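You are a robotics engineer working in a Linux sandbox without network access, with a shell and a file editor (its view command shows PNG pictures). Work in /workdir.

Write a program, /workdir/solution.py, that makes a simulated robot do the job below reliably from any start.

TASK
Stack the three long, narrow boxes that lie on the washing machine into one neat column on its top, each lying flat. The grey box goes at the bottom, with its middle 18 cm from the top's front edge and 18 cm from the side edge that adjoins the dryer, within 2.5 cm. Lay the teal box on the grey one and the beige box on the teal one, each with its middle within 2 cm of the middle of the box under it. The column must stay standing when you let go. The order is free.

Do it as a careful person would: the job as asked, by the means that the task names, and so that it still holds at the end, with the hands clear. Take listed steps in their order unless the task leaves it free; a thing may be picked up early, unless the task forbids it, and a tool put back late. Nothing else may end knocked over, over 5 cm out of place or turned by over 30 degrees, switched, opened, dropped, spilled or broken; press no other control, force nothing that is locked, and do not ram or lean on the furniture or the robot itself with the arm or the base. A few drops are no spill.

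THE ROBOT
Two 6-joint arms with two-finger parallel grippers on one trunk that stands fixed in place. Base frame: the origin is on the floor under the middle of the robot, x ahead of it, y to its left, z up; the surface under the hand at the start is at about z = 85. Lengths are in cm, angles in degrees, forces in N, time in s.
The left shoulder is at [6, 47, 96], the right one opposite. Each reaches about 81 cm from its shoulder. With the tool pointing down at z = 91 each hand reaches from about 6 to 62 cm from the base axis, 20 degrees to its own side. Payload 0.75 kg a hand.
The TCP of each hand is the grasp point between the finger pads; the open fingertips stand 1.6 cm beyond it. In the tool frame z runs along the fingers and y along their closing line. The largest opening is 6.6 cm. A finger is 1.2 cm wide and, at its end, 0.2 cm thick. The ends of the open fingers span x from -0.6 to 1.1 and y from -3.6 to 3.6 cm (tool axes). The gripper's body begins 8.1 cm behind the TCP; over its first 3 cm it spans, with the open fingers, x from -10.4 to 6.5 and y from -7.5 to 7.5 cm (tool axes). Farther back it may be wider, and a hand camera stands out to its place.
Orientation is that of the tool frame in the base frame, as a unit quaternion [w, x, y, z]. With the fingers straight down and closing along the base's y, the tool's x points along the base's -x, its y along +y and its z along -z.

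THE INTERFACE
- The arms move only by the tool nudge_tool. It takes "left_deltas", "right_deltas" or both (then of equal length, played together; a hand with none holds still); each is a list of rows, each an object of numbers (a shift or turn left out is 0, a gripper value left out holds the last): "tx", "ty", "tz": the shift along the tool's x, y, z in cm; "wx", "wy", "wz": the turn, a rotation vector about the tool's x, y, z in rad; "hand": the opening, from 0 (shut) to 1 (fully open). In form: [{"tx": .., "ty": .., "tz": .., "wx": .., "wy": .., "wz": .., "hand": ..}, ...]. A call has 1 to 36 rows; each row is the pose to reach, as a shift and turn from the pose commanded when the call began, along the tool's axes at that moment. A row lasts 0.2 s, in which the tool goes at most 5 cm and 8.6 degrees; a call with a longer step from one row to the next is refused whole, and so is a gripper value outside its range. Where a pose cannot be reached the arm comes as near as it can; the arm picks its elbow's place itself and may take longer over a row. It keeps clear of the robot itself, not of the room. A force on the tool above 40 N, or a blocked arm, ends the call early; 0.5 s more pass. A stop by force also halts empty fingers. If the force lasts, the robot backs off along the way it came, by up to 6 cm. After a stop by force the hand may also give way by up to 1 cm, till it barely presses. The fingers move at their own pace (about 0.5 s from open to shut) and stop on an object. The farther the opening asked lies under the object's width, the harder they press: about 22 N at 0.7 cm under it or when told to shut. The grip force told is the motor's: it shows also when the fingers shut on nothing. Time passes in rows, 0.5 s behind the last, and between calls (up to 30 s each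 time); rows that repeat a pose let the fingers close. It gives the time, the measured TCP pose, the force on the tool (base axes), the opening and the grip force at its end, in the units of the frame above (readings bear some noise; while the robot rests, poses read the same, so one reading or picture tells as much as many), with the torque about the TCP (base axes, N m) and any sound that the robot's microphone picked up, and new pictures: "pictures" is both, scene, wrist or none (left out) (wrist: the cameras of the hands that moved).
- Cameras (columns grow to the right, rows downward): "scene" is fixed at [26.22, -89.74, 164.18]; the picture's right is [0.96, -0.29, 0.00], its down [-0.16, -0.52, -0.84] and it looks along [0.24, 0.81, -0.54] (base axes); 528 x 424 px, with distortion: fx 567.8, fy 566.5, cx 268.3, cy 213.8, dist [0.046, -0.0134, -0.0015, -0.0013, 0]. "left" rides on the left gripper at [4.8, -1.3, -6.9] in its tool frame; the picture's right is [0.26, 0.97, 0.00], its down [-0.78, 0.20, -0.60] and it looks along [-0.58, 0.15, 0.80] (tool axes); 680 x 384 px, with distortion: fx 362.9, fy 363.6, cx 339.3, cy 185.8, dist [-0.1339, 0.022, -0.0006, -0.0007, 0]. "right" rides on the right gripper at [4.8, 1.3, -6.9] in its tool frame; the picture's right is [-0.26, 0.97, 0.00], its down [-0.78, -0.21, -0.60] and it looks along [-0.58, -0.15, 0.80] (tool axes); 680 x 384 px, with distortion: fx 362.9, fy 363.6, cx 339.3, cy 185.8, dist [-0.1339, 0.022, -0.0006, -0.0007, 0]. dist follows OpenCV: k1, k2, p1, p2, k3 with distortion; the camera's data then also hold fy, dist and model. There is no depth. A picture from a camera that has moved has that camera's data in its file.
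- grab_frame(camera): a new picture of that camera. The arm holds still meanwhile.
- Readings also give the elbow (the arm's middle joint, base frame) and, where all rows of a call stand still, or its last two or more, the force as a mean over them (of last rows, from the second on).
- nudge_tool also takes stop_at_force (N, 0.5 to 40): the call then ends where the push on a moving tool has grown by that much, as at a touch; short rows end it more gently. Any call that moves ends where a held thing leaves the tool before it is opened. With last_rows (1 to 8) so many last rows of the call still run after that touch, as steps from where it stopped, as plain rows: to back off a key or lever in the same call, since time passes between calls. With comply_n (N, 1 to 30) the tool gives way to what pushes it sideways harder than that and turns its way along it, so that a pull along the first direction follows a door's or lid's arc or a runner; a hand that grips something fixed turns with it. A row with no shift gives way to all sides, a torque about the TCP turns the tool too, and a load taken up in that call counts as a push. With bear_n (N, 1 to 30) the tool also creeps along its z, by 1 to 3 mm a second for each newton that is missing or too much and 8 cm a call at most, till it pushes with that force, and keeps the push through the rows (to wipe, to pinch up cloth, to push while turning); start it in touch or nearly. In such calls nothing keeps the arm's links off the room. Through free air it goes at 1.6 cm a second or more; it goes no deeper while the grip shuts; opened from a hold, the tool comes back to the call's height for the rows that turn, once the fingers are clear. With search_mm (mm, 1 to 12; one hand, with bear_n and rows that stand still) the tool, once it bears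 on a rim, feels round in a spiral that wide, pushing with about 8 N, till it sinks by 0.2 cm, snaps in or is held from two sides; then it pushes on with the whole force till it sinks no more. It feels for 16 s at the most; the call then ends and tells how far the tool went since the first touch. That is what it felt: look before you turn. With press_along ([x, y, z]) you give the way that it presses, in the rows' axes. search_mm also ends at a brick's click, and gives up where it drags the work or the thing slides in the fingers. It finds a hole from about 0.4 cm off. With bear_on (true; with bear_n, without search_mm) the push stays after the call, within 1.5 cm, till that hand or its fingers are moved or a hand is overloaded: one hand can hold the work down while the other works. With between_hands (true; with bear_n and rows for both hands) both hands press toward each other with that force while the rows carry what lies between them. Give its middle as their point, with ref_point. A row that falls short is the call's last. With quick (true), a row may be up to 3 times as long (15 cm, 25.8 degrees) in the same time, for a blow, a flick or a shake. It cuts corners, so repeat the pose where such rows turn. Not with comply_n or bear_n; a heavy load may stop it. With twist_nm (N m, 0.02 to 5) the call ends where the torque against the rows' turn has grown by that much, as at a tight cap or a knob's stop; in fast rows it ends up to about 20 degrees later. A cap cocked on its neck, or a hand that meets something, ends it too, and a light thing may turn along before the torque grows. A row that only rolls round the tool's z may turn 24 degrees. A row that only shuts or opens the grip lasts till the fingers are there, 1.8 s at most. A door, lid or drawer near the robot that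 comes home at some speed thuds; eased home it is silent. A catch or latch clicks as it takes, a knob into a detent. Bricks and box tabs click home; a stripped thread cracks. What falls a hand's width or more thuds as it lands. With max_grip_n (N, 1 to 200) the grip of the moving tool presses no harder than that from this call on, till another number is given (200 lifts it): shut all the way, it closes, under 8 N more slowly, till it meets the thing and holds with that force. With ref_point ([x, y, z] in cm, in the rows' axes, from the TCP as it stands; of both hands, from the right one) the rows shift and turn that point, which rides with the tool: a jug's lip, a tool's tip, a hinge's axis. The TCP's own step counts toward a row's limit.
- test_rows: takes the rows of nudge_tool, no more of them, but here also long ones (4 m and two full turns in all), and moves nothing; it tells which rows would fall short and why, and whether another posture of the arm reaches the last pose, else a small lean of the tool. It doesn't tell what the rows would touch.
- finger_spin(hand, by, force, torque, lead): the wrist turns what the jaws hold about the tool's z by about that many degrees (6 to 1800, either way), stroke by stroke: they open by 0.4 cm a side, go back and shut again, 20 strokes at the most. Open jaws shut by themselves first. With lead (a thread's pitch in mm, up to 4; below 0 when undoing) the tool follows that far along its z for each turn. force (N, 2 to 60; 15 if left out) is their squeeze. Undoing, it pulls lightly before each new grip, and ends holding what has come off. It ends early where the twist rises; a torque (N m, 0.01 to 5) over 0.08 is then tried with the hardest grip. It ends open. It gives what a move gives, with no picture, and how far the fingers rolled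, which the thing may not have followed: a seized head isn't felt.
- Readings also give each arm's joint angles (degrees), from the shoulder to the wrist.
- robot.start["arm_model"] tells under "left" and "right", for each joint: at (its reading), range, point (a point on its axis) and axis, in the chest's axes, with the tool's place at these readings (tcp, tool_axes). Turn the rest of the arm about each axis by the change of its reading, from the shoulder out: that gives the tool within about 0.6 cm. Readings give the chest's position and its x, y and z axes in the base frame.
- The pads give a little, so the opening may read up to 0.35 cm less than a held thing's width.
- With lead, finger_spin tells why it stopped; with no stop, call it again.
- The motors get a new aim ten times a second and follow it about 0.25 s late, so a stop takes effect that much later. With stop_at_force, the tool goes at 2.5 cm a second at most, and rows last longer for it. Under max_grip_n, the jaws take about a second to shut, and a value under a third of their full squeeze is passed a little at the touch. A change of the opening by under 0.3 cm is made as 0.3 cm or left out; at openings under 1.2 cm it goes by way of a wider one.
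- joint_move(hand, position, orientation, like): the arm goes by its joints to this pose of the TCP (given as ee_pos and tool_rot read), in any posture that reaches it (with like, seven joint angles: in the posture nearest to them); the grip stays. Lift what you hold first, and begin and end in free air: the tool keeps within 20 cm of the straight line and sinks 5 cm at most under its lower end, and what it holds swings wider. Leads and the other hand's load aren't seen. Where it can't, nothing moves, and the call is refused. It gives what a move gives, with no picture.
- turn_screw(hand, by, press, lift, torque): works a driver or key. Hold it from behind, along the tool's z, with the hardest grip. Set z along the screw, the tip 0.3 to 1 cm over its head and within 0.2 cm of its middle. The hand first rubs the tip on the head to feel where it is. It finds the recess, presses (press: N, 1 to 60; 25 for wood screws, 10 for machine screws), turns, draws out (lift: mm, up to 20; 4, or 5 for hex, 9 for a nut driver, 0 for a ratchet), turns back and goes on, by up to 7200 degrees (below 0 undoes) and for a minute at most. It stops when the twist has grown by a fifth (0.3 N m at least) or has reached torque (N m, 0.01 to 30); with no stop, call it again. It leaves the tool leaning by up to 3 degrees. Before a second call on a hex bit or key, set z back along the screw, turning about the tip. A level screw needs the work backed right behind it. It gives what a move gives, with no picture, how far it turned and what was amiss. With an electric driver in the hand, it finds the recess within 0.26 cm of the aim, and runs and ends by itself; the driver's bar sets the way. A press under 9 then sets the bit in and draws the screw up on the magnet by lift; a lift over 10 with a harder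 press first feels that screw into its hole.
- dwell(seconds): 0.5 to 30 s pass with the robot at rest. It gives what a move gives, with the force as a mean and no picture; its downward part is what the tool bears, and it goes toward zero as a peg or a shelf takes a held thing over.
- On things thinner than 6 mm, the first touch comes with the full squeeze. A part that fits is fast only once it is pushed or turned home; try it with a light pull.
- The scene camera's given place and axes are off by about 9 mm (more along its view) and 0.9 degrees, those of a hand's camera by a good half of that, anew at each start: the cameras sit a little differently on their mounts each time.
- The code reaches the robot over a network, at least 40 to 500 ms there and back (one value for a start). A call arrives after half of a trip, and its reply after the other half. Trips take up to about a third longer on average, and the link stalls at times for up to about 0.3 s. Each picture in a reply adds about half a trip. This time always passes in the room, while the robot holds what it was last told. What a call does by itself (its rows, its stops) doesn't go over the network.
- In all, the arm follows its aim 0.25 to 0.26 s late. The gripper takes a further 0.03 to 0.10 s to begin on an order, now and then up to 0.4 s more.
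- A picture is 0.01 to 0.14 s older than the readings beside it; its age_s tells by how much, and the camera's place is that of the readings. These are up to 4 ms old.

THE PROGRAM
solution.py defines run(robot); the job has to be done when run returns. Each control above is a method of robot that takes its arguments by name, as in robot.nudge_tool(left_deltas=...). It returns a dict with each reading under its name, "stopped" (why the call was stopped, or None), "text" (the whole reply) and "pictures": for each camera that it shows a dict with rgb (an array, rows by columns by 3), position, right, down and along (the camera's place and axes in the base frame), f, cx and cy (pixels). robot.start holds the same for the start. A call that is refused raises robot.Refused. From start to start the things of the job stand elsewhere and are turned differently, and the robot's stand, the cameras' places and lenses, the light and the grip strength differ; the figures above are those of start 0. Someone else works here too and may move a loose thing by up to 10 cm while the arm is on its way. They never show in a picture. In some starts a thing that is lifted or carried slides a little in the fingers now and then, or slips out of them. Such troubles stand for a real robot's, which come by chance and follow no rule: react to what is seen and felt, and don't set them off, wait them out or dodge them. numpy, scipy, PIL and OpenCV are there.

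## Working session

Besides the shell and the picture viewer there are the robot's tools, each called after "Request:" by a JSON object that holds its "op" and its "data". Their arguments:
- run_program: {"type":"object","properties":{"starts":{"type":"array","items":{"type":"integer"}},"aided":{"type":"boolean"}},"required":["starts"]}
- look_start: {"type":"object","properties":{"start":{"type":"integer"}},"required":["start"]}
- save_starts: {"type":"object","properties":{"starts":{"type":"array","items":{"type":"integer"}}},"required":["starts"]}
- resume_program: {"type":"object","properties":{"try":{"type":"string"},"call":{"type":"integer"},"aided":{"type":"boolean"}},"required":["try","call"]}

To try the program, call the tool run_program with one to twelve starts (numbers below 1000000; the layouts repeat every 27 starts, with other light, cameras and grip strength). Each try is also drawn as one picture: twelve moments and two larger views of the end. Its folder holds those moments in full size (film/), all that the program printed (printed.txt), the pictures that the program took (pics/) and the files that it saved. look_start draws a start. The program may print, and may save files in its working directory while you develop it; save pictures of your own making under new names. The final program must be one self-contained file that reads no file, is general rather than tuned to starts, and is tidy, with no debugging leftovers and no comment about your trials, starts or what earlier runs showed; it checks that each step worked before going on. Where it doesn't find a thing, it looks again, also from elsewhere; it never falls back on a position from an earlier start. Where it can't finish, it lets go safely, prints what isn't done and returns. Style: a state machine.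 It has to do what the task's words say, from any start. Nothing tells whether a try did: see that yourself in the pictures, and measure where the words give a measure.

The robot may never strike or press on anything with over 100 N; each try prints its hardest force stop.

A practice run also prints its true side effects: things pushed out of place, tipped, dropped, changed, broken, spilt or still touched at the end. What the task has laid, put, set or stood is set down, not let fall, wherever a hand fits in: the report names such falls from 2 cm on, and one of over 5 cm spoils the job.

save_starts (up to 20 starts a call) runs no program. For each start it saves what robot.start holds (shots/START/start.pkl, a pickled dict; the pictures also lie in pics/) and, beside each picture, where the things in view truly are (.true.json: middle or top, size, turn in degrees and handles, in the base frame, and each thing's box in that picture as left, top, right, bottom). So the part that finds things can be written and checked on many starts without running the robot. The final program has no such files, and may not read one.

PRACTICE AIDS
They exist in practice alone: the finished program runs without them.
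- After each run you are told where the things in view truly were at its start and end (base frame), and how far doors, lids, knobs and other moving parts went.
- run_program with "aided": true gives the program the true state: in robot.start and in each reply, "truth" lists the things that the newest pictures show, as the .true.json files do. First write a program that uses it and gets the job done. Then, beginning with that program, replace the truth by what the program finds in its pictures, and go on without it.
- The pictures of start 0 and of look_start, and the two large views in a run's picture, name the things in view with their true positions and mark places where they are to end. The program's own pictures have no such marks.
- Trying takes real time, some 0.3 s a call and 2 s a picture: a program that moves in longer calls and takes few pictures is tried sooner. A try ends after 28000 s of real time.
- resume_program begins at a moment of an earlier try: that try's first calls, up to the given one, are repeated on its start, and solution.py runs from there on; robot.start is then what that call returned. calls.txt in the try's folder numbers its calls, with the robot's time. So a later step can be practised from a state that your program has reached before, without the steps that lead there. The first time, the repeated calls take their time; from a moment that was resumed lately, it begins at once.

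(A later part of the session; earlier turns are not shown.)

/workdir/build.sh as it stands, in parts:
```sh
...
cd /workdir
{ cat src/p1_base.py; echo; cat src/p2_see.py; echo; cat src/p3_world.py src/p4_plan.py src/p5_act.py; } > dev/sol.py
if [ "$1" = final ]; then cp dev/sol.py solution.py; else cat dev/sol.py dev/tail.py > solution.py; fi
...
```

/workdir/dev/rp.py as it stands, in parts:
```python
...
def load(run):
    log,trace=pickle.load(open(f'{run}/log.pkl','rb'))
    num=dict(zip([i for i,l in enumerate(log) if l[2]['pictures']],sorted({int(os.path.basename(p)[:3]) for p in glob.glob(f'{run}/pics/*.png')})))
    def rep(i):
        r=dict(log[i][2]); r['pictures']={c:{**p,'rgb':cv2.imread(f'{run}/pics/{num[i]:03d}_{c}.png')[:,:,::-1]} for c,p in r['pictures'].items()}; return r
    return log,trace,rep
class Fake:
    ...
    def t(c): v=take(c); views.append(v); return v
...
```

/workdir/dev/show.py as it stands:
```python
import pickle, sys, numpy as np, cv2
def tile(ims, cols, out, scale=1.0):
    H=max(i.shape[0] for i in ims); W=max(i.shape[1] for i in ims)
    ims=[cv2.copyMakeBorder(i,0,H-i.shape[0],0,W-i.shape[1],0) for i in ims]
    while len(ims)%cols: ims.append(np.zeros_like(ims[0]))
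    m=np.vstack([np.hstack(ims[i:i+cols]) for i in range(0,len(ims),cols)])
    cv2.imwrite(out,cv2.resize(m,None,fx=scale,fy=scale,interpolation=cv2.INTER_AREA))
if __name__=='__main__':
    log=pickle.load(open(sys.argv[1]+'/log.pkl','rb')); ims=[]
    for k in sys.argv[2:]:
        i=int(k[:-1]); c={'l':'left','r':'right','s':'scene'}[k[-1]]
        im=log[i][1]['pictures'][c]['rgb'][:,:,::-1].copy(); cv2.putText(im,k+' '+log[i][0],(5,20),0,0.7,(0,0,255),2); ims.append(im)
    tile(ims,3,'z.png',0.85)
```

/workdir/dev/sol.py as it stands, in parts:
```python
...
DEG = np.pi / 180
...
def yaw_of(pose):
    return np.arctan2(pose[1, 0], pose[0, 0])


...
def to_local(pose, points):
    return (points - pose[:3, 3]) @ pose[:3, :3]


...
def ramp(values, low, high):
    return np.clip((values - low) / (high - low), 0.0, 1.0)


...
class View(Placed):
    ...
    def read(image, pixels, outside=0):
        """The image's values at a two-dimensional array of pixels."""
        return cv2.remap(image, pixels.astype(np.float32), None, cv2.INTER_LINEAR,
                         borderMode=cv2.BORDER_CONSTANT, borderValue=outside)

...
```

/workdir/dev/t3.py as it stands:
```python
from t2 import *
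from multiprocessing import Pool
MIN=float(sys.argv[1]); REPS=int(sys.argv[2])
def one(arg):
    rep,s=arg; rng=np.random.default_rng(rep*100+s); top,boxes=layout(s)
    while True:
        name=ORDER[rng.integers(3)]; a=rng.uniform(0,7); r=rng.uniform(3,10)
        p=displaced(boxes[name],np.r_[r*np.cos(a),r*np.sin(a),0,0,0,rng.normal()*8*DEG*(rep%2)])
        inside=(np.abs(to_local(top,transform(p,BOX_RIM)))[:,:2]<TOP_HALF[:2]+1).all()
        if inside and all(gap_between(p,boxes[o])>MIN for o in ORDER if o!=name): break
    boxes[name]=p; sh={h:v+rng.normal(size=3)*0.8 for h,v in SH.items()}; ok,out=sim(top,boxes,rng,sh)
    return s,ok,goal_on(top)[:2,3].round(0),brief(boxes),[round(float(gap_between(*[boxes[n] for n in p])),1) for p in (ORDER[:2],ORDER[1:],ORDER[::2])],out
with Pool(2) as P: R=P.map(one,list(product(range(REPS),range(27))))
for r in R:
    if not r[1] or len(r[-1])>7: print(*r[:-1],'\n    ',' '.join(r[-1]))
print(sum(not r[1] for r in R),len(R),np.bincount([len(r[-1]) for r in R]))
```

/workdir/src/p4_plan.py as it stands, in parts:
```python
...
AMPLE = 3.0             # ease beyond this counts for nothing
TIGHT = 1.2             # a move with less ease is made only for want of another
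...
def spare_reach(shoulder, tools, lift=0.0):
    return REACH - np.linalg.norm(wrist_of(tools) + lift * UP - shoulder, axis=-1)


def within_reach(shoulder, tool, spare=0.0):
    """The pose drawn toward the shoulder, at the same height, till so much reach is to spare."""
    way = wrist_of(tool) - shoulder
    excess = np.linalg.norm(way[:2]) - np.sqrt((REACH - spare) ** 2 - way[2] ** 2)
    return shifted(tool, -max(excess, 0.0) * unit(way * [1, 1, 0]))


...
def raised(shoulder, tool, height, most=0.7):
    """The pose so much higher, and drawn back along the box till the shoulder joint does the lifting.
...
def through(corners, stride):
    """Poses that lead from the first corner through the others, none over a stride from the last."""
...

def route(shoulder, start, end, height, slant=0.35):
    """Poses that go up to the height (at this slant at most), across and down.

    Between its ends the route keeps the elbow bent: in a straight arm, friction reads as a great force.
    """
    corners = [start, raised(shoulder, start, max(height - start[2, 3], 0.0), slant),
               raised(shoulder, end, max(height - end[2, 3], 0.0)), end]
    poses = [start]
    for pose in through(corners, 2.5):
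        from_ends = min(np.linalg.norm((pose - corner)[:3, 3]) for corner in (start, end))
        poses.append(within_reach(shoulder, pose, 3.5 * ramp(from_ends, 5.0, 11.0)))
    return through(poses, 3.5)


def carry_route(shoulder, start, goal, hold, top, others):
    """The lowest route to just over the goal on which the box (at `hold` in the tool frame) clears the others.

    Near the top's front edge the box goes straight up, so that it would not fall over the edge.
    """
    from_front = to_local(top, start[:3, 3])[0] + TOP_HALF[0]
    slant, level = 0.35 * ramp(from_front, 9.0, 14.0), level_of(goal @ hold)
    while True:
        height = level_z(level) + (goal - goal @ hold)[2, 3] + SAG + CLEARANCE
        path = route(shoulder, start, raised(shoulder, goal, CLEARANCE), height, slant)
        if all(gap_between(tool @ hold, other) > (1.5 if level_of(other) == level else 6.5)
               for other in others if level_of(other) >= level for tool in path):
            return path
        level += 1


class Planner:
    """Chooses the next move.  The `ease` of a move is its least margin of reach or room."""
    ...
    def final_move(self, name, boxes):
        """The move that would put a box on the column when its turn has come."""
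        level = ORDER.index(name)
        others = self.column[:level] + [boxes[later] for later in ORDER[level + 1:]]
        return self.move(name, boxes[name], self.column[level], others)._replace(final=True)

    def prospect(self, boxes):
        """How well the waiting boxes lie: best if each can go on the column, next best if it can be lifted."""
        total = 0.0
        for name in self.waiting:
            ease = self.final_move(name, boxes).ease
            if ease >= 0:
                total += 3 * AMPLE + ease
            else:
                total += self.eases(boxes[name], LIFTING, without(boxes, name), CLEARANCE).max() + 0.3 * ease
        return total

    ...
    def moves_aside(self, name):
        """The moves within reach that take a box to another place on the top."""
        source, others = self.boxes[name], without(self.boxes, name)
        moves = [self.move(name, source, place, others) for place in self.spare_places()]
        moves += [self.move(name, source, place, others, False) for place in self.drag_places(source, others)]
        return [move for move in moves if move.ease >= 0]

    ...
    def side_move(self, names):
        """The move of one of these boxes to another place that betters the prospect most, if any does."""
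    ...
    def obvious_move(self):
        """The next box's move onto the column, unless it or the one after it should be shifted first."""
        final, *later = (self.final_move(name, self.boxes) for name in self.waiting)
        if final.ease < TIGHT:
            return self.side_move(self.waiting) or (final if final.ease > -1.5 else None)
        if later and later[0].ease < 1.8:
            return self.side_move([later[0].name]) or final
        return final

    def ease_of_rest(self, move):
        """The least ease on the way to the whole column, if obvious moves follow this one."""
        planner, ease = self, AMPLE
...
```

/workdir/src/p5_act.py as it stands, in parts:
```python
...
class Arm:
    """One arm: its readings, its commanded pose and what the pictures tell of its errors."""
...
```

Request:
{"op": "run_program", "data": {"starts": [112,113,114,115,116,117,118,119,120,121,135,136], "aided": false}}

```text
start 112: the program ran to its end; ended at 222 s after 125 calls; force stops 0; side effects: none; picture: runs/020_start112/film.png
truly, at the start (base frame, cm): foil box middle [57.9, 33.5, 87.5], turned 0.0 degrees; washing machine top top [54.5, 20.0, 85.0], turned -90.0 degrees; cling wrap box middle [51.2, -6.9, 87.5], turned 0.0 degrees; baking paper box middle [50.3, 18.7, 87.5], turned 0.0 degrees; washing machine start button middle [26.4, -5.5, 76.0], slid to -0.0 (shut 0.0, open 0.2); washing machine program dial middle [25.6, 20.5, 77.6], turned to 0.0 degrees (shut 0.0, open 315.0); tumble dryer water tank middle [31.8, -24.2, 76.8], slid to 0.0 (shut 0.0, open 20.0); washing machine soap drawer middle [34.7, 38.6, 77.0], slid to 0.0 (shut 0.0, open 20.0)
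truly, at the end (base frame, cm): foil box middle [44.9, 8.2, 87.5], turned -2.0 degrees; washing machine top top [54.5, 20.0, 85.0], turned -90.0 degrees; cling wrap box middle [44.9, 8.3, 92.5], turned -3.0 degrees; baking paper box middle [44.9, 8.4, 97.5], turned -3.0 degrees; washing machine program dial middle [25.6, 20.5, 77.6], turned to 0.0 degrees (shut 0.0, open 315.0)
truly, parts that move: washing machine start button slides from 0 (shut) to 2 (open) mm: -0 at the start, -0 to -0 on the way, -0 at the end; washing machine program dial turns from 0 (shut) to 315 (open) degrees: 0 at the start, 0 to 0 on the way, 0 at the end; tumble dryer water tank slides from 0 (shut) to 200 (open) mm: 0 at the start, 0 to 0 on the way, 0 at the end; washing machine soap drawer slides from 0 (shut) to 200 (open) mm: 0 at the start, 0 to 0 on the way, 0 at the end; washing machine water valve turns from 0 (shut) to 90 (open) degrees: 90 at the start, 90 to 90 on the way, 90 at the end; washing machine power button slides from 0 (shut) to 2 (open) mm: -0 at the start, -0 to -0 on the way, -0 at the end; clothespin box lid turns from 0 (shut) to 100 (open) degrees: -0 at the start, -0 to -0 on the way, -0 at the end; tumble dryer program dial turns from 0 (shut) to 315 (open) degrees: 0 at the start, 0 to 0 on the way, 0 at the end
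5 right teal -> (37.0,-3.2,L0,-0) p25 o-0.0 e3.0
29 left grey -> (45.1,7.7,L0,-0) p25 o-0.0 e3.0
53 left beige -> (45.2,20.7,L0,-0) p25 o-0.0 e3.0
77 left teal -> (45.2,8.1,L1,-2) p29 o-0.0 e3.0
101 left beige -> (45.3,8.2,L2,-3) p29 o-0.0 e3.0
The column stands: grey 0.4 cm off, teal 0.1 cm off, beige 0.1 cm off

start 113: the program ran to its end; ended at 212 s after 131 calls; force stops 0; side effects: none; picture: runs/020_start113/film.png
truly, at the start (base frame, cm): foil box middle [55.7, 31.9, 87.5], turned 0.0 degrees; washing machine top top [59.5, 20.0, 85.0], turned -90.0 degrees; cling wrap box middle [54.2, -4.5, 87.5], turned 0.0 degrees; baking paper box middle [64.8, 21.9, 87.5], turned 0.0 degrees; washing machine soap drawer middle [39.7, 38.5, 77.0], slid to 0.0 (shut 0.0, open 20.0); washing machine start button middle [31.4, -5.5, 76.0], slid to -0.0 (shut 0.0, open 0.2); washing machine program dial middle [30.6, 20.5, 77.6], turned to 0.0 degrees (shut 0.0, open 315.0); washing machine power button middle [31.4, 5.0, 76.0], slid to -0.0 (shut 0.0, open 0.2); tumble dryer water tank middle [36.8, -24.2, 76.8], slid to 0.0 (shut 0.0, open 20.0)
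truly, at the end (base frame, cm): foil box middle [49.8, 7.8, 87.5], turned -1.0 degrees; washing machine top top [59.5, 20.0, 85.0], turned -90.0 degrees; cling wrap box middle [49.7, 7.9, 92.5], turned -1.0 degrees; baking paper box middle [49.5, 7.7, 97.5], turned 0.0 degrees; washing machine program dial middle [30.6, 20.5, 77.6], turned to 0.0 degrees (shut 0.0, open 315.0)
truly, parts that move: washing machine soap drawer slides from 0 (shut) to 200 (open) mm: 0 at the start, 0 to 0 on the way, 0 at the end; washing machine start button slides from 0 (shut) to 2 (open) mm: -0 at the start, -0 to -0 on the way, -0 at the end; washing machine program dial turns from 0 (shut) to 315 (open) degrees: 0 at the start, 0 to 0 on the way, 0 at the end; washing machine power button slides from 0 (shut) to 2 (open) mm: -0 at the start, -0 to -0 on the way, -0 at the end; tumble dryer water tank slides from 0 (shut) to 200 (open) mm: 0 at the start, 0 to 0 on the way, 0 at the end; washing machine water valve turns from 0 (shut) to 90 (open) degrees: 90 at the start, 90 to 90 on the way, 90 at the end; tumble dryer program dial turns from 0 (shut) to 315 (open) degrees: 0 at the start, 0 to 0 on the way, 0 at the end
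5 right teal drag-> (42.4,-4.4,L0,0) p25 o10.5 e3.0
25 right teal -> (41.6,-5.1,L0,-12) p25 o-0.0 e3.0
50 left grey -> (49.6,7.9,L0,0) p25 o-0.0 e3.0
A box is not seen where it was.
58 left grey -> (49.6,7.9,L0,0) p25 o-0.0 e3.0
82 left teal -> (49.8,8.1,L1,-1) p33 o0.8 e2.8
107 left beige -> (49.7,8.0,L2,-1) p29 o-0.0 e3.0
The column stands: grey 0.3 cm off, teal 0.2 cm off, beige 0.2 cm off

start 114: the program ran to its end; ended at 194 s after 105 calls; force stops 0; side effects: none; picture: runs/020_start114/film.png
truly, at the start (base frame, cm): foil box middle [50.7, 32.4, 87.5], turned 0.0 degrees; washing machine top top [54.5, 20.0, 85.0], turned -90.0 degrees; cling wrap box middle [52.2, -6.4, 87.5], turned 0.0 degrees; baking paper box middle [60.6, 22.0, 87.5], turned 0.0 degrees; washing machine start button middle [26.4, -5.5, 76.0], slid to -0.0 (shut 0.0, open 0.2); tumble dryer water tank middle [31.8, -24.2, 76.8], slid to 0.0 (shut 0.0, open 20.0)
truly, at the end (base frame, cm): foil box middle [45.1, 7.3, 87.5], turned 1.0 degrees; washing machine top top [54.5, 20.0, 85.0], turned -90.0 degrees; cling wrap box middle [45.0, 7.1, 92.5], turned 1.0 degrees; baking paper box middle [44.9, 7.1, 97.5], turned 0.0 degrees; washing machine program dial middle [25.6, 20.5, 77.6], turned to 0.0 degrees (shut 0.0, open 315.0); tumble dryer water tank middle [31.8, -24.2, 76.8], slid to 0.0 (shut 0.0, open 20.0); tumble dryer program dial middle [23.6, -42.5, 77.6], turned to 0.0 degrees (shut 0.0, open 315.0)
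truly, parts that move: washing machine start button slides from 0 (shut) to 2 (open) mm: -0 at the start, -0 to -0 on the way, -0 at the end; tumble dryer water tank slides from 0 (shut) to 200 (open) mm: 0 at the start, 0 to 0 on the way, 0 at the end; washing machine program dial turns from 0 (shut) to 315 (open) degrees: 0 at the start, 0 to 0 on the way, 0 at the end; tumble dryer program dial turns from 0 (shut) to 315 (open) degrees: 0 at the start, 0 to 0 on the way, 0 at the end; washing machine water valve turns from 0 (shut) to 90 (open) degrees: 90 at the start, 90 to 90 on the way, 90 at the end; washing machine power button slides from 0 (shut) to 2 (open) mm: -0 at the start, -0 to -0 on the way, -0 at the end; clothespin box lid turns from 0 (shut) to 100 (open) degrees: -0 at the start, -0 to -0 on the way, -0 at the end; washing machine soap drawer slides from 0 (shut) to 200 (open) mm: 0 at the start, 0 to 0 on the way, 0 at the end
5 right teal -> (36.3,-3.7,L0,-0) p25 o-0.0 e3.0
A box is not seen where it was.
13 left teal drag-> (41.4,-2.7,L0,-1) p35 o10.5 e3.0
32 left grey -> (44.4,7.2,L0,-0) p33 o-0.0 e3.0
56 left teal -> (44.6,6.9,L1,-0) p33 o-0.0 e2.6
80 left beige -> (44.6,6.7,L2,0) p29 o-0.0 e3.0
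The column stands: grey 0.6 cm off, teal 0.2 cm off, beige 0.1 cm off

start 115: the program ran to its end; ended at 223 s after 150 calls; force stops 0; side effects: none; picture: runs/020_start115/film.png
truly, at the start (base frame, cm): foil box middle [60.2, 32.0, 87.5], turned 0.0 degrees; washing machine top top [54.5, 20.0, 85.0], turned -90.0 degrees; cling wrap box middle [52.7, -3.6, 87.5], turned 0.0 degrees; baking paper box middle [53.1, 18.2, 87.5], turned 0.0 degrees; washing machine start button middle [26.4, -5.5, 76.0], slid to -0.0 (shut 0.0, open 0.2); washing machine soap drawer middle [34.7, 38.5, 77.0], slid to 0.0 (shut 0.0, open 20.0); tumble dryer water tank middle [31.8, -24.2, 76.8], slid to 0.0 (shut 0.0, open 20.0)
truly, at the end (base frame, cm): foil box middle [45.2, 8.2, 87.5], turned -1.0 degrees; washing machine top top [54.5, 20.0, 85.0], turned -90.0 degrees; cling wrap box middle [45.4, 8.2, 92.5], turned -2.0 degrees; baking paper box middle [45.3, 8.2, 97.5], turned -2.0 degrees; tumble dryer program dial middle [23.6, -42.5, 77.6], turned to 0.0 degrees (shut 0.0, open 315.0)
truly, parts that move: washing machine start button slides from 0 (shut) to 2 (open) mm: -0 at the start, -0 to -0 on the way, -0 at the end; washing machine soap drawer slides from 0 (shut) to 200 (open) mm: 0 at the start, 0 to 0 on the way, 0 at the end; tumble dryer water tank slides from 0 (shut) to 200 (open) mm: 0 at the start, 0 to 0 on the way, 0 at the end; tumble dryer program dial turns from 0 (shut) to 315 (open) degrees: 0 at the start, 0 to 0 on the way, 0 at the end; washing machine water valve turns from 0 (shut) to 90 (open) degrees: 90 at the start, 90 to 90 on the way, 90 at the end; washing machine power button slides from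 0 (shut) to 2 (open) mm: -0 at the start, -0 to -0 on the way, -0 at the end; clothespin box lid turns from 0 (shut) to 100 (open) degrees: -0 at the start, -0 to -0 on the way, -0 at the end; washing machine drum turns from 0 (shut) to 120 (open) degrees: 0 at the start, 0 to 0 on the way, 0 at the end
5 right teal -> (36.5,-5.3,L0,0) p33 o0.8 e2.8
29 left grey -> (44.5,7.7,L0,0) p25 o-0.0 e3.0
53 left beige -> (44.4,20.7,L0,0) p25 o-0.0 e3.0
77 left teal -> (44.8,8.2,L1,-1) p33 o0.8 e3.0
A box is not seen where it was.
85 left teal -> (44.8,8.2,L1,-1) p33 o0.8 e2.9
109 left beige -> (45.1,8.2,L2,-1) p29 o-0.0 e3.0
   !! 121 stopped in row 6 (left hand): the held thing left the tool; the commanded pose is now the measured one []
The beige box has slipped out of the fingers.
126 left beige -> (45.1,8.2,L2,-1) p29 o-0.0 e3.0
The column stands: grey 0.6 cm off, teal 0.1 cm off, beige 0.0 cm off

start 116: the program ran to its end; ended at 132 s after 78 calls; force stops 0; side effects: none; picture: runs/020_start116/film.png
truly, at the start (base frame, cm): foil box middle [58.6, 22.0, 87.5], turned 0.0 degrees; washing machine top top [54.5, 10.0, 85.0], turned -90.0 degrees; cling wrap box middle [62.1, -13.9, 87.5], turned 0.0 degrees; baking paper box middle [51.2, 11.6, 87.5], turned 0.0 degrees; washing machine start button middle [26.4, -15.5, 76.0], slid to -0.0 (shut 0.0, open 0.2); tumble dryer water tank middle [31.8, -34.2, 76.8], slid to 0.0 (shut 0.0, open 20.0)
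truly, at the end (base frame, cm): foil box middle [44.5, -2.2, 87.5], turned -12.0 degrees; washing machine top top [54.5, 10.0, 85.0], turned -90.0 degrees; cling wrap box middle [44.1, -1.7, 92.5], turned -12.0 degrees; baking paper box middle [43.9, -2.0, 97.5], turned -12.0 degrees; washing machine program dial middle [25.6, 10.5, 77.6], turned to 0.0 degrees (shut 0.0, open 315.0); washing machine start button middle [26.4, -15.5, 76.0], slid to -0.0 (shut 0.0, open 0.2)
truly, parts that move: washing machine start button slides from 0 (shut) to 2 (open) mm: -0 at the start, -0 to -0 on the way, -0 at the end; tumble dryer water tank slides from 0 (shut) to 200 (open) mm: 0 at the start, 0 to 0 on the way, 0 at the end; washing machine program dial turns from 0 (shut) to 315 (open) degrees: 0 at the start, 0 to 0 on the way, 0 at the end; washing machine soap drawer slides from 0 (shut) to 200 (open) mm: 0 at the start, 0 to 0 on the way, 0 at the end; washing machine water valve turns from 0 (shut) to 90 (open) degrees: 90 at the start, 90 to 90 on the way, 90 at the end; washing machine power button slides from 0 (shut) to 2 (open) mm: -0 at the start, -0 to -0 on the way, -0 at the end; clothespin box lid turns from 0 (shut) to 100 (open) degrees: -0 at the start, -0 to -0 on the way, -0 at the end; washing machine drum turns from 0 (shut) to 120 (open) degrees: 0 at the start, 0 to 0 on the way, 0 at the end
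5 left grey -> (44.5,-2.0,L0,-12) p29 o-0.0 e3.0
29 right teal -> (44.5,-2.0,L1,-13) p33 o-0.0 e2.3
54 left beige -> (44.1,-1.7,L2,-13) p33 o0.8 e2.2
The column stands: grey 0.1 cm off, teal 0.5 cm off, beige 0.3 cm off

start 117: the program ran to its end; ended at 169 s after 108 calls; force stops 0; side effects: none; picture: runs/020_start117/film.png
truly, at the start (base frame, cm): foil box middle [50.3, 34.9, 87.5], turned 0.0 degrees; cling wrap box middle [49.9, -6.6, 87.5], turned 0.0 degrees; baking paper box middle [58.4, 18.9, 87.5], turned 0.0 degrees; washing machine soap drawer middle [34.7, 38.5, 77.0], slid to 0.0 (shut 0.0, open 20.0); tumble dryer water tank middle [31.8, -24.2, 76.8], slid to 0.0 (shut 0.0, open 20.0)
truly, at the end (base frame, cm): foil box middle [44.9, 7.6, 87.5], turned 0.0 degrees; washing machine top top [54.5, 20.0, 85.0], turned -90.0 degrees; cling wrap box middle [44.8, 7.5, 92.5], turned 0.0 degrees; baking paper box middle [44.6, 7.7, 97.5], turned 0.0 degrees; washing machine program dial middle [25.6, 20.5, 77.6], turned to 0.0 degrees (shut 0.0, open 315.0)
truly, parts that move: washing machine soap drawer slides from 0 (shut) to 200 (open) mm: 0 at the start, 0 to 0 on the way, 0 at the end; tumble dryer water tank slides from 0 (shut) to 200 (open) mm: 0 at the start, 0 to 0 on the way, 0 at the end; washing machine program dial turns from 0 (shut) to 315 (open) degrees: 0 at the start, 0 to 0 on the way, 0 at the end; washing machine start button slides from 0 (shut) to 2 (open) mm: -0 at the start, -0 to -0 on the way, -0 at the end; washing machine water valve turns from 0 (shut) to 90 (open) degrees: 90 at the start, 90 to 90 on the way, 90 at the end; washing machine power button slides from 0 (shut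) to 2 (open) mm: -0 at the start, -0 to -0 on the way, -0 at the end; clothespin box lid turns from 0 (shut) to 100 (open) degrees: -0 at the start, -0 to -0 on the way, -0 at the end; tumble dryer program dial turns from 0 (shut) to 315 (open) degrees: 0 at the start, 0 to 0 on the way, 0 at the end
5 right teal -> (37.0,-3.7,L0,0) p25 o-0.0 e3.0
28 left grey -> (45.0,7.3,L0,0) p25 o-0.0 e3.0
52 left teal -> (45.1,7.2,L1,0) p33 o-0.0 e3.0
76 left beige -> (45.1,7.0,L2,0) p25 o-0.0 e2.3
A box is not seen where it was.
84 left beige -> (45.1,7.0,L2,1) p33 o0.8 e1.6
The column stands: grey 0.3 cm off, teal 0.2 cm off, beige 0.3 cm off

start 118: the program ran to its end; ended at 265 s after 152 calls; force stops 2, the hardest at 40 N; side effects: none; picture: runs/020_start118/film.png
truly, at the start (base frame, cm): foil box middle [48.5, 23.1, 87.5], turned 0.0 degrees; washing machine top top [54.5, 10.0, 85.0], turned -90.0 degrees; cling wrap box middle [62.1, -13.0, 87.5], turned 0.0 degrees; baking paper box middle [50.1, 9.1, 87.5], turned 0.0 degrees; washing machine power button middle [26.4, -5.0, 76.0], slid to -0.0 (shut 0.0, open 0.2); washing machine start button middle [26.4, -15.5, 76.0], slid to -0.0 (shut 0.0, open 0.2); washing machine program dial middle [25.6, 10.5, 77.6], turned to 0.0 degrees (shut 0.0, open 315.0); tumble dryer water tank middle [31.8, -34.2, 76.8], slid to 0.0 (shut 0.0, open 20.0); linen towel middle [0.2, 100.0, 88.0], its own corners [[-20.7, 115.7, 88.0], [-21.1, 87.5, 88.0], [19.4, 85.7, 88.3], [19.9, 113.9, 88.0]], 100% lying open
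truly, at the end (base frame, cm): foil box middle [44.9, -2.1, 87.5], turned -16.0 degrees; washing machine top top [54.5, 10.0, 85.0], turned -90.0 degrees; cling wrap box middle [44.7, -2.2, 92.5], turned -16.0 degrees; baking paper box middle [44.4, -2.0, 97.5], turned -17.0 degrees; washing machine program dial middle [25.6, 10.5, 77.6], turned to 0.0 degrees (shut 0.0, open 315.0)
truly, parts that move: washing machine power button slides from 0 (shut) to 2 (open) mm: -0 at the start, -0 to -0 on the way, -0 at the end; washing machine start button slides from 0 (shut) to 2 (open) mm: -0 at the start, -0 to -0 on the way, -0 at the end; washing machine program dial turns from 0 (shut) to 315 (open) degrees: 0 at the start, 0 to 0 on the way, 0 at the end; tumble dryer water tank slides from 0 (shut) to 200 (open) mm: 0 at the start, 0 to 0 on the way, 0 at the end; washing machine water valve turns from 0 (shut) to 90 (open) degrees: 90 at the start, 90 to 90 on the way, 90 at the end; clothespin box lid turns from 0 (shut) to 100 (open) degrees: -0 at the start, -0 to -0 on the way, -0 at the end; washing machine soap drawer slides from 0 (shut) to 200 (open) mm: 0 at the start, 0 to 0 on the way, 0 at the end
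5 right teal -> (37.5,-10.6,L0,-24) p33 o0.8 e0.7
29 left teal -> (37.3,35.4,L0,0) p33 o0.8 e1.7
   !! 41 stopped in row 6 (left hand): the force on the tool passed its limit at 40 N (the readings are from after the stop); the commanded pose is now the measured one []
   !! 42 stopped in row 6 (left hand): the force on the tool passed its limit at 40 N (the readings are from after the stop); the commanded pose is now the measured one []
55 left grey -> (45.5,-1.6,L0,-16) p29 o-0.0 e3.0
79 left beige -> (45.4,13.4,L0,-12) p25 o-0.0 e3.0
103 left teal -> (45.6,-1.7,L1,-16) p33 o-0.0 e3.0
127 left beige -> (45.4,-1.7,L2,-16) p33 o0.8 e1.7
The column stands: grey 0.1 cm off, teal 0.3 cm off, beige 0.2 cm off

start 119: the program ran to its end; ended at 275 s after 159 calls; force stops 0; side effects: none; picture: runs/020_start119/film.png
truly, at the start (base frame, cm): foil box middle [62.8, 29.6, 87.5], turned 0.0 degrees; washing machine top top [59.5, 15.0, 85.0], turned -90.0 degrees; cling wrap box middle [67.3, -11.8, 87.5], turned 0.0 degrees; baking paper box middle [67.6, 12.9, 87.5], turned 0.0 degrees; washing machine start button middle [31.4, -10.5, 76.0], slid to -0.0 (shut 0.0, open 0.2); washing machine power button middle [31.4, 0.0, 76.0], slid to -0.0 (shut 0.0, open 0.2); washing machine program dial middle [30.6, 15.5, 77.6], turned to 0.0 degrees (shut 0.0, open 315.0); tumble dryer water tank middle [36.8, -29.2, 76.8], slid to 0.0 (shut 0.0, open 20.0)
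truly, at the end (base frame, cm): foil box middle [49.7, 2.7, 87.5], turned -8.0 degrees; washing machine top top [59.5, 15.0, 85.0], turned -90.0 degrees; cling wrap box middle [49.4, 3.0, 92.5], turned -8.0 degrees; baking paper box middle [49.2, 2.9, 97.5], turned -8.0 degrees; washing machine program dial middle [30.6, 15.5, 77.6], turned to 0.0 degrees (shut 0.0, open 315.0)
truly, parts that move: washing machine start button slides from 0 (shut) to 2 (open) mm: -0 at the start, -0 to -0 on the way, -0 at the end; washing machine power button slides from 0 (shut) to 2 (open) mm: -0 at the start, -0 to -0 on the way, -0 at the end; washing machine program dial turns from 0 (shut) to 315 (open) degrees: 0 at the start, 0 to 0 on the way, 0 at the end; tumble dryer water tank slides from 0 (shut) to 200 (open) mm: 0 at the start, 0 to 0 on the way, 0 at the end; washing machine water valve turns from 0 (shut) to 90 (open) degrees: 90 at the start, 90 to 90 on the way, 90 at the end; clothespin box lid turns from 0 (shut) to 100 (open) degrees: -0 at the start, -0 to -0 on the way, -0 at the end; tumble dryer program dial turns from 0 (shut) to 315 (open) degrees: 0 at the start, 0 to 0 on the way, 0 at the end; washing machine soap drawer slides from 0 (shut) to 200 (open) mm: 0 at the start, 0 to 0 on the way, 0 at the end
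5 right teal drag-> (60.7,-12.7,L0,-1) p25 o10.5 e3.0
26 right teal -> (40.9,-6.5,L0,-13) p33 o0.8 e3.0
50 left grey -> (49.1,2.4,L0,-9) p29 o-0.0 e3.0
74 left beige drag-> (63.4,12.1,L0,-1) p25 o10.5 e3.0
93 left teal -> (49.2,2.2,L1,-9) p33 o0.8 e2.5
117 left beige drag-> (59.8,16.5,L0,0) p25 o11.0 e2.9
134 left beige -> (49.0,2.3,L2,-9) p33 o0.8 e2.3
The column stands: grey 0.2 cm off, teal 0.3 cm off, beige 0.2 cm off

start 120: the program ran to its end; ended at 192 s after 104 calls; force stops 0; side effects: none; picture: runs/020_start120/film.png
truly, at the start (base frame, cm): foil box middle [51.6, 29.1, 87.5], turned 0.0 degrees; cling wrap box middle [62.7, -9.1, 87.5], turned 0.0 degrees; baking paper box middle [57.3, 17.8, 87.5], turned 0.0 degrees; washing machine start button middle [26.4, -10.5, 76.0], slid to -0.0 (shut 0.0, open 0.2); washing machine power button middle [26.4, 0.0, 76.0], slid to -0.0 (shut 0.0, open 0.2); tumble dryer water tank middle [31.8, -29.2, 76.8], slid to 0.0 (shut 0.0, open 20.0); linen towel middle [0.2, 105.0, 88.0], its own corners [[-20.7, 120.7, 88.0], [-21.1, 92.5, 88.0], [19.4, 90.7, 88.3], [19.9, 118.9, 88.0]], 100% lying open
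truly, at the end (base frame, cm): foil box middle [45.0, 3.2, 87.5], turned -1.0 degrees; washing machine top top [54.5, 15.0, 85.0], turned -90.0 degrees; cling wrap box middle [44.8, 2.9, 92.5], turned -1.0 degrees; baking paper box middle [44.6, 2.9, 97.5], turned -1.0 degrees; washing machine program dial middle [25.6, 15.5, 77.6], turned to 0.0 degrees (shut 0.0, open 315.0)
truly, parts that move: washing machine start button slides from 0 (shut) to 2 (open) mm: -0 at the start, -0 to -0 on the way, -0 at the end; washing machine power button slides from 0 (shut) to 2 (open) mm: -0 at the start, -0 to -0 on the way, -0 at the end; tumble dryer water tank slides from 0 (shut) to 200 (open) mm: 0 at the start, 0 to 0 on the way, 0 at the end; washing machine program dial turns from 0 (shut) to 315 (open) degrees: 0 at the start, 0 to 0 on the way, 0 at the end; washing machine water valve turns from 0 (shut) to 90 (open) degrees: 90 at the start, 90 to 90 on the way, 90 at the end; clothespin box lid turns from 0 (shut) to 100 (open) degrees: -0 at the start, -0 to -0 on the way, -0 at the end; washing machine soap drawer slides from 0 (shut) to 200 (open) mm: 0 at the start, 0 to 0 on the way, 0 at the end; tumble dryer program dial turns from 0 (shut) to 315 (open) degrees: 0 at the start, 0 to 0 on the way, 0 at the end
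5 right teal -> (36.3,-8.5,L0,-12) p33 o0.8 e0.1
31 left grey -> (44.4,2.4,L0,-0) p25 o-0.0 e3.0
55 left teal -> (44.6,2.9,L1,-1) p33 o0.8 e3.0
79 left beige -> (44.5,2.7,L2,-2) p29 o-0.0 e3.0
The column stands: grey 0.5 cm off, teal 0.3 cm off, beige 0.1 cm off

start 121: the program ran to its end; ended at 168 s after 100 calls; force stops 0; side effects: none; picture: runs/020_start121/film.png
truly, at the start (base frame, cm): foil box middle [60.1, 22.0, 87.5], turned 0.0 degrees; washing machine top top [54.5, 10.0, 85.0], turned -90.0 degrees; cling wrap box middle [57.5, -16.3, 87.5], turned 0.0 degrees; baking paper box middle [56.1, 12.8, 87.5], turned 0.0 degrees; washing machine power button middle [26.4, -5.0, 76.0], slid to -0.0 (shut 0.0, open 0.2); washing machine start button middle [26.4, -15.5, 76.0], slid to -0.0 (shut 0.0, open 0.2); tumble dryer water tank middle [31.8, -34.2, 76.8], slid to 0.0 (shut 0.0, open 20.0)
truly, at the end (base frame, cm): foil box middle [45.3, -1.6, 87.5], turned -18.0 degrees; washing machine top top [54.5, 10.0, 85.0], turned -90.0 degrees; cling wrap box middle [45.3, -1.2, 92.5], turned -18.0 degrees; baking paper box middle [45.3, -1.0, 97.5], turned -19.0 degrees; washing machine program dial middle [25.6, 10.5, 77.6], turned to 0.0 degrees (shut 0.0, open 315.0); washing machine start button middle [26.4, -15.5, 76.0], slid to -0.0 (shut 0.0, open 0.2)
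truly, parts that move: washing machine power button slides from 0 (shut) to 2 (open) mm: -0 at the start, -0 to -0 on the way, -0 at the end; washing machine start button slides from 0 (shut) to 2 (open) mm: -0 at the start, -0 to -0 on the way, -0 at the end; tumble dryer water tank slides from 0 (shut) to 200 (open) mm: 0 at the start, 0 to 0 on the way, 0 at the end; washing machine program dial turns from 0 (shut) to 315 (open) degrees: 0 at the start, 0 to 0 on the way, 0 at the end; washing machine soap drawer slides from 0 (shut) to 200 (open) mm: 0 at the start, 0 to 0 on the way, 0 at the end; washing machine water valve turns from 0 (shut) to 90 (open) degrees: 90 at the start, 90 to 90 on the way, 90 at the end; clothespin box lid turns from 0 (shut) to 100 (open) degrees: -0 at the start, -0 to -0 on the way, -0 at the end; washing machine drum turns from 0 (shut) to 120 (open) degrees: 0 at the start, 0 to 0 on the way, 0 at the end
5 left grey -> (44.4,-2.6,L0,-16) p33 o-0.0 e2.5
28 right teal -> (36.5,-9.6,L0,-24) p33 o-0.0 e3.0
52 left teal -> (44.9,-1.8,L1,-18) p33 o0.8 e2.5
76 left beige -> (45.0,-1.6,L2,-18) p33 o0.8 e2.5
The column stands: grey 1.0 cm off, teal 0.2 cm off, beige 0.4 cm off

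start 135: the program ran to its end; ended at 205 s after 126 calls; force stops 0; side effects: none; picture: runs/020_start135/film.png
truly, at the start (base frame, cm): foil box middle [55.2, 26.7, 87.5], turned 0.0 degrees; washing machine top top [54.5, 15.0, 85.0], turned -90.0 degrees; cling wrap box middle [49.9, -8.2, 87.5], turned 0.0 degrees; baking paper box middle [50.2, 11.5, 87.5], turned 0.0 degrees; washing machine start button middle [26.4, -10.5, 76.0], slid to -0.0 (shut 0.0, open 0.2); washing machine power button middle [26.4, 0.0, 76.0], slid to -0.0 (shut 0.0, open 0.2); washing machine program dial middle [25.6, 15.5, 77.6], turned to 0.0 degrees (shut 0.0, open 315.0); tumble dryer water tank middle [31.8, -29.2, 76.8], slid to 0.0 (shut 0.0, open 20.0); linen towel middle [0.2, 105.0, 88.0], its own corners [[-20.7, 120.7, 88.0], [-21.2, 92.5, 88.0], [19.4, 90.7, 88.3], [19.9, 118.9, 88.0]], 100% lying open
truly, at the end (base frame, cm): foil box middle [44.6, 3.0, 87.5], turned -1.0 degrees; washing machine top top [54.5, 15.0, 85.0], turned -90.0 degrees; cling wrap box middle [44.2, 2.7, 92.5], turned 0.0 degrees; baking paper box middle [44.1, 2.6, 97.5], turned 0.0 degrees; washing machine program dial middle [25.6, 15.5, 77.6], turned to 0.0 degrees (shut 0.0, open 315.0)
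truly, parts that move: washing machine start button slides from 0 (shut) to 2 (open) mm: -0 at the start, -0 to -0 on the way, -0 at the end; washing machine power button slides from 0 (shut) to 2 (open) mm: -0 at the start, -0 to -0 on the way, -0 at the end; washing machine program dial turns from 0 (shut) to 315 (open) degrees: 0 at the start, 0 to 0 on the way, 0 at the end; tumble dryer water tank slides from 0 (shut) to 200 (open) mm: 0 at the start, 0 to 0 on the way, 0 at the end; washing machine water valve turns from 0 (shut) to 90 (open) degrees: 90 at the start, 90 to 90 on the way, 90 at the end; washing machine soap drawer slides from 0 (shut) to 200 (open) mm: 0 at the start, 0 to 0 on the way, 0 at the end; tumble dryer program dial turns from 0 (shut) to 315 (open) degrees: 0 at the start, 0 to 0 on the way, 0 at the end; washing machine drum turns from 0 (shut) to 120 (open) degrees: 0 at the start, 0 to 0 on the way, 0 at the end
5 right teal -> (37.0,-8.0,L0,-12) p25 o-0.0 e3.0
29 left grey -> (45.0,3.0,L0,0) p33 o-0.0 e2.3
53 left beige -> (44.9,16.0,L0,0) p33 o-0.0 e2.2
77 left teal -> (44.9,3.2,L1,-1) p33 o0.8 e2.8
103 left beige -> (44.6,2.9,L2,0) p33 o-0.0 e3.0
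The column stands: grey 0.2 cm off, teal 0.5 cm off, beige 0.1 cm off

start 136: the program ran to its end; ended at 134 s after 85 calls; force stops 0; side effects: none; picture: runs/020_start136/film.png
truly, at the start (base frame, cm): foil box middle [49.3, 22.2, 87.5], turned 0.0 degrees; washing machine top top [54.5, 10.0, 85.0], turned -90.0 degrees; cling wrap box middle [56.9, -14.8, 87.5], turned 0.0 degrees; baking paper box middle [55.1, 9.7, 87.5], turned 0.0 degrees; washing machine program dial middle [25.6, 10.5, 77.6], turned to 0.0 degrees (shut 0.0, open 315.0); washing machine power button middle [26.4, -5.0, 76.0], slid to -0.0 (shut 0.0, open 0.2); washing machine start button middle [26.4, -15.5, 76.0], slid to -0.0 (shut 0.0, open 0.2); washing machine soap drawer middle [34.7, 28.5, 77.0], slid to 0.0 (shut 0.0, open 20.0); tumble dryer water tank middle [31.8, -34.2, 76.8], slid to 0.0 (shut 0.0, open 20.0)
truly, at the end (base frame, cm): foil box middle [44.8, -2.0, 87.5], turned -12.0 degrees; washing machine top top [54.5, 10.0, 85.0], turned -90.0 degrees; cling wrap box middle [44.5, -1.8, 92.5], turned -12.0 degrees; baking paper box middle [44.4, -1.7, 97.5], turned -11.0 degrees; washing machine program dial middle [25.6, 10.5, 77.6], turned to 0.0 degrees (shut 0.0, open 315.0); washing machine start button middle [26.4, -15.5, 76.0], slid to -0.0 (shut 0.0, open 0.2)
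truly, parts that move: washing machine program dial turns from 0 (shut) to 315 (open) degrees: 0 at the start, 0 to 0 on the way, 0 at the end; washing machine power button slides from 0 (shut) to 2 (open) mm: -0 at the start, -0 to -0 on the way, -0 at the end; washing machine start button slides from 0 (shut) to 2 (open) mm: -0 at the start, -0 to -0 on the way, -0 at the end; washing machine soap drawer slides from 0 (shut) to 200 (open) mm: 0 at the start, 0 to 0 on the way, 0 at the end; tumble dryer water tank slides from 0 (shut) to 200 (open) mm: 0 at the start, 0 to 0 on the way, 0 at the end; washing machine water valve turns from 0 (shut) to 90 (open) degrees: 90 at the start, 90 to 90 on the way, 90 at the end; clothespin box lid turns from 0 (shut) to 100 (open) degrees: -0 at the start, -0 to -0 on the way, -0 at the end; eleventh clothespin jaw turns from 0 (shut) to 17 (open) degrees: -0 at the start, -0 to -0 on the way, -0 at the end
5 left grey -> (45.0,-2.2,L0,-16) p29 o-0.0 e3.0
A box is not seen where it was.
13 left grey -> (45.0,-2.2,L0,-12) p29 o-0.0 e3.0
37 right teal -> (45.1,-2.2,L1,-12) p33 o0.8 e2.1
61 left beige -> (44.9,-2.0,L2,-12) p33 o0.8 e2.0
The column stands: grey 0.2 cm off, teal 0.3 cm off, beige 0.1 cm off
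```

```bash
cd /workdir && python3 dev/lg.py 020_start118 15 19 | cut -c1-170 | grep -v " 0s";  python3 dev/lg.py 020_start118 37 44 | cut -c1-170| grep -v " 0s"; python3 dev/lg.py 020_start120 15 22 | cut -c1-170| grep -v " 0s"; cd dev; cat > pl.py <<'E'
from rp import *
def planner_at(run,call):
    log,trace=pickle.load(open(f'../runs/{run}/log.pkl','rb')); t=[u for u in trace if u['call']==call and u['state']=='PLAN'][0]
    sh={}
    for h,d in t['arms'].items():
        a=Arm.__new__(Arm); vars(a).update(d); sh[h]=a.true_shoulder
    return Planner(sh,t['top'],t['place'],dict(t['boxes']),int(sys.argv[-1]))
def show(m): return m and (m.hand,m.name,m.lifted,m.target[:2,3].round(0).tolist(),round(yaw_of(m.target)/DEG),round(float(m.ease),1))
if __name__=='__main__':
  for arg in sys.argv[1:-1]:
    run,call=arg.split(':'); P=planner_at(run,int(call)); print(arg,{h:v.round(1).tolist() for h,v in P.shoulders.items()},round(P.prospect(P.boxes),1),[round(float(P.final_move(n,P.boxes).ease),1) for n in P.waiting])
    m=P.obvious_move(); print(' obvious',show(m),P.ease_of_rest(m))
    for n in P.waiting: m=P.side_move([n]); print(' side',show(m),P.ease_of_rest(m))
    print([(show(m)[3:],round(float(P.prospect({**P.boxes,'teal':m.target})),1)) for m in P.moves_aside('teal') if not m.lifted and abs(to_local(m.source,m.target[:3,3])[1])<1])
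E
OMP_NUM_THREADS=1 python3 pl.py 020_start118:5 020_start120:5 020_start118:29 0
```

```text
17 45s r n18 cmd [ 36.83 -10.75  90.93] read-cmd [-0.08  0.32  0.58] [0.64 0.   0.13] op 4.92 F [1. 4. 3.] sp 11.4  CARRY
37 77s l n2 cmd [36.88 -9.59 89.28] read-cmd [-0.07  0.31 -0.97] [ 1.35 -0.    0.17] op 6.60 F [-0.  2.  4.] sp 2.3  
38 80s l n6 cmd [36.88 -9.59 89.28] read-cmd [ 0.    0.36 -1.38] [1.65 0.05 0.01] op 4.92 F [-6. 11.  2.] sp 2.3  
41 83s l n30 cmd [36.27 36.05 90.43] read-cmd [ -0.03 -43.86   1.43] [  2.75   2.2  -23.33] op 4.92 F [-12.  32.  -7.] sp 34.0 stopped in row 6 (left hand):  CARRY
42 85s l n28 cmd [36.27 36.05 90.43] read-cmd [ -0.43 -42.26   6.43] [  4.4    3.49 -22.74] op 4.92 F [-12.  31.  -9.] sp 34.0 stopped in row 6 (left hand):  CARRY
43 91s l n25 cmd [36.27 36.05 90.43] read-cmd [ 0.26 -0.36  0.25] [-1.25 -0.5  -0.03] op 4.92 F [ 0. -0.  7.] sp 34.0  CARRY
15 41s r n6 cmd [62.21 -9.58 87.9 ] read-cmd [-0.09  0.37  0.45] [0.69 0.09 0.16] op 4.90 F [7. 8. 8.] sp 0.9  
18 47s r n18 cmd [35.98 -7.71 91.06] read-cmd [-0.2   0.07  0.41] [ 0.5   0.14 -0.2 ] op 4.90 F [0. 2. 4.] sp 13.2  CARRY
21 50s r n3 cmd [35.88 -7.71 89.64] read-cmd [-0.14 -0.13  0.21] [-0.09  0.06 -0.06] op 4.90 F [ -7. -15.  -1.] sp 13.0  
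22 51s r n2 cmd [35.83 -7.52 88.74] read-cmd [-0.04  0.02  0.6 ] [ 0.24 -0.   -0.14] op 4.90 F [-2. -2.  3.] sp 13.2  
020_start118:5 {'left': [5.5, 47.0, 96.4], 'right': [5.4, -47.9, 96.2]} 30.4 [2.4, 0.3, 0.7]
 obvious ('right', 'teal', True, [38.0, -11.0], -24, 0.7) 0.6764035121842795
 side None -inf
 side ('right', 'teal', True, [38.0, -11.0], -24, 0.7) 0.6764035121842795
 side ('left', 'beige', True, [45.0, 11.0], -12, 3.0) 0.6764035121842795
[(([59.0, -13.0], 0, 3.0), 24.1), (([57.0, -13.0], 0, 3.0), 30.4), (([55.0, -13.0], 0, 3.0), 30.4), (([53.0, -13.0], 0, 3.0), 30.4), (([51.0, -13.0], 0, 3.0), 30.4), (([49.0, -13.0], 0, 3.0), 30.4), (([47.0, -13.0], 0, 3.0), 30.4), (([45.0, -13.0], 0, 3.0), 30.4), (([43.0, -13.0], 0, 3.0), 30.9), (([41.0, -13.0], 0, 3.0), 31.0), (([39.0, -13.0], 0, 3.0), 31.0)]
020_start120:5 {'left': [6.7, 46.8, 96.0], 'right': [6.0, -47.1, 96.3]} 33.1 [3.0, 0.1, 3.0]
 obvious ('right', 'teal', True, [36.0, -8.0], -12, 0.1) 0.14597224921833174
 side None -inf
 side ('right', 'teal', True, [36.0, -8.0], -12, 0.1) 0.14597224921833174
 side None -inf
[(([59.0, -10.0], -1, 3.0), 34.2), (([57.0, -10.0], -1, 3.0), 34.2), (([55.0, -10.0], -1, 3.0), 34.2), (([53.0, -10.0], -1, 3.0), 34.2), (([51.0, -10.0], -1, 3.0), 34.2), (([49.0, -10.0], -1, 3.0), 34.2), (([47.0, -10.0], -1, 3.0), 34.2), (([45.0, -10.0], -1, 3.0), 34.2), (([43.0, -10.0], -1, 3.0), 34.2), (([41.0, -10.0], -1, 3.0), 34.2), (([39.0, -10.0], -1, 3.0), 34.2), (([37.0, -9.0], -1, 3.0), 34.2)]
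020_start118:29 {'left': [5.4, 47.1, 96.5], 'right': [5.2, -48.2, 96.8]} 32.4 [3.0, 1.7, 0.6]
 obvious ('left', 'teal', True, [37.0, 35.0], 0, 1.7) 1.743131557878968
 side None -inf
 side ('left', 'teal', True, [37.0, 35.0], 0, 1.7) 1.743131557878968
 side ('left', 'beige', True, [45.0, 11.0], -12, 3.0) 1.743131557878968
[]
```

```bash
cd /workdir && python3 - <<'E'
p='src/p4_plan.py'; s=open(p).read()
old=s[s.index('def route('):s.index('def carry_route')]
new='''def route(shoulder, start, end, height, slant=0.35):
    """Poses that go up to the height (at this slant at most), across and down.

    In a nearly straight arm, friction reads as a great force.  So the route keeps the elbow bent
    between its ends, and is slow where it cannot.
    """
    corners = [start, raised(shoulder, start, max(height - start[2, 3], 0.0), slant),
               raised(shoulder, end, max(height - end[2, 3], 0.0)), end]
    poses = [start]
    for pose in through(corners, 2.5):
        from_ends = min(np.linalg.norm((pose - corner)[:3, 3]) for corner in (start, end))
        leg = np.array([poses[-1], within_reach(shoulder, pose, 3.5 * ramp(from_ends, 5.0, 11.0))])
        poses += through(leg, 3.5 if spare_reach(shoulder, leg).min() > 2.5 else 1.0)
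    return poses[1:]


'''
s=s.replace(old,new)
s=s.replace("""            if ease >= 0:
                total += 3 * AMPLE + ease""","""            if ease >= TIGHT:
                total += 3 * AMPLE + ease""")
s=s.replace("""        if later and later[0].ease < 1.8:
            return self.side_move([later[0].name]) or final
        return final
""","""        if later and later[0].ease < 1.8:
            aside = self.side_move([later[0].name])
            if aside and aside.ease > later[0].ease + 0.5:
                return aside
        return final
""")
open(p,'w').write(s)
E
./build.sh; cd dev; export OMP_NUM_THREADS=1; python3 pl.py 020_start118:5 020_start120:5 020_start118:29 0 | grep -v '^\[('; python3 t2.py; echo; sed -i 's/^print(sum(not r\[1\]/print("tight",sum(min(float(o.split("e")[-1][:-1]) for o in r[-1] if o!="STUCK")<1.2 for r in R if len(r[-1])>1))\nprint(sum(not r[1]/' t3.py; timeout 500 python3 t3.py 0.8 16
```

```text
1473 solution.py
020_start118:5 {'left': [5.5, 47.0, 96.4], 'right': [5.4, -47.9, 96.2]} 15.6 [2.4, 0.3, 0.7]
 obvious ('right', 'teal', False, [39.0, -13.0], 0, 3.0) 1.5201510422450824
 side None -inf
 side ('right', 'teal', False, [39.0, -13.0], 0, 3.0) 1.5201510422450824
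 side ('left', 'beige', True, [45.0, 11.0], -12, 3.0) 1.5201510422450824
020_start120:5 {'left': [6.7, 46.8, 96.0], 'right': [6.0, -47.1, 96.3]} 24.4 [3.0, 0.1, 3.0]
 obvious ('right', 'teal', False, [59.0, -10.0], -1, 3.0) 2.5977453088511453
 side None -inf
 side ('right', 'teal', False, [59.0, -10.0], -1, 3.0) 2.5977453088511453
 side None -inf
020_start118:29 {'left': [5.4, 47.1, 96.5], 'right': [5.2, -48.2, 96.8]} 25.9 [3.0, 1.7, 0.6]
 obvious ('left', 'grey', True, [45.0, -2.0], -16, 3.0) 1.743131557878968
 side None -inf
 side ('left', 'teal', True, [37.0, 35.0], 0, 1.7) 1.743131557878968
 side ('left', 'beige', True, [45.0, 11.0], -12, 3.0) 1.743131557878968
[]
0 True 5 2.2 | 1 True 3 1.6 | 2 True 4 3.0 | 3 True 5 2.7 | 4 True 5 3.0 | 5 True 4 2.5 | 6 True 4 3.0 | 7 True 5 2.7 | 8 True 3 1.6 | 9 True 5 3.0 | 10 True 4 1.6 | 11 True 6 2.3 | 12 True 5 2.3 | 13 True 3 1.6 | 14 True 4 2.4 | 15 True 5 1.8 | 16 True 5 2.2 | 17 True 4 2.3 | 18 True 4 1.6 | 19 True 3 2.0 | 20 True 4 3.0 | 21 True 5 1.7 | 22 True 5 2.4 | 23 True 5 2.2 | 24 True 5 3.0 | 25 True 5 2.7 | 26 True 6 2.3 | 
tight 16
0 432 [  0   0   0  31 147 222  27   5]
```

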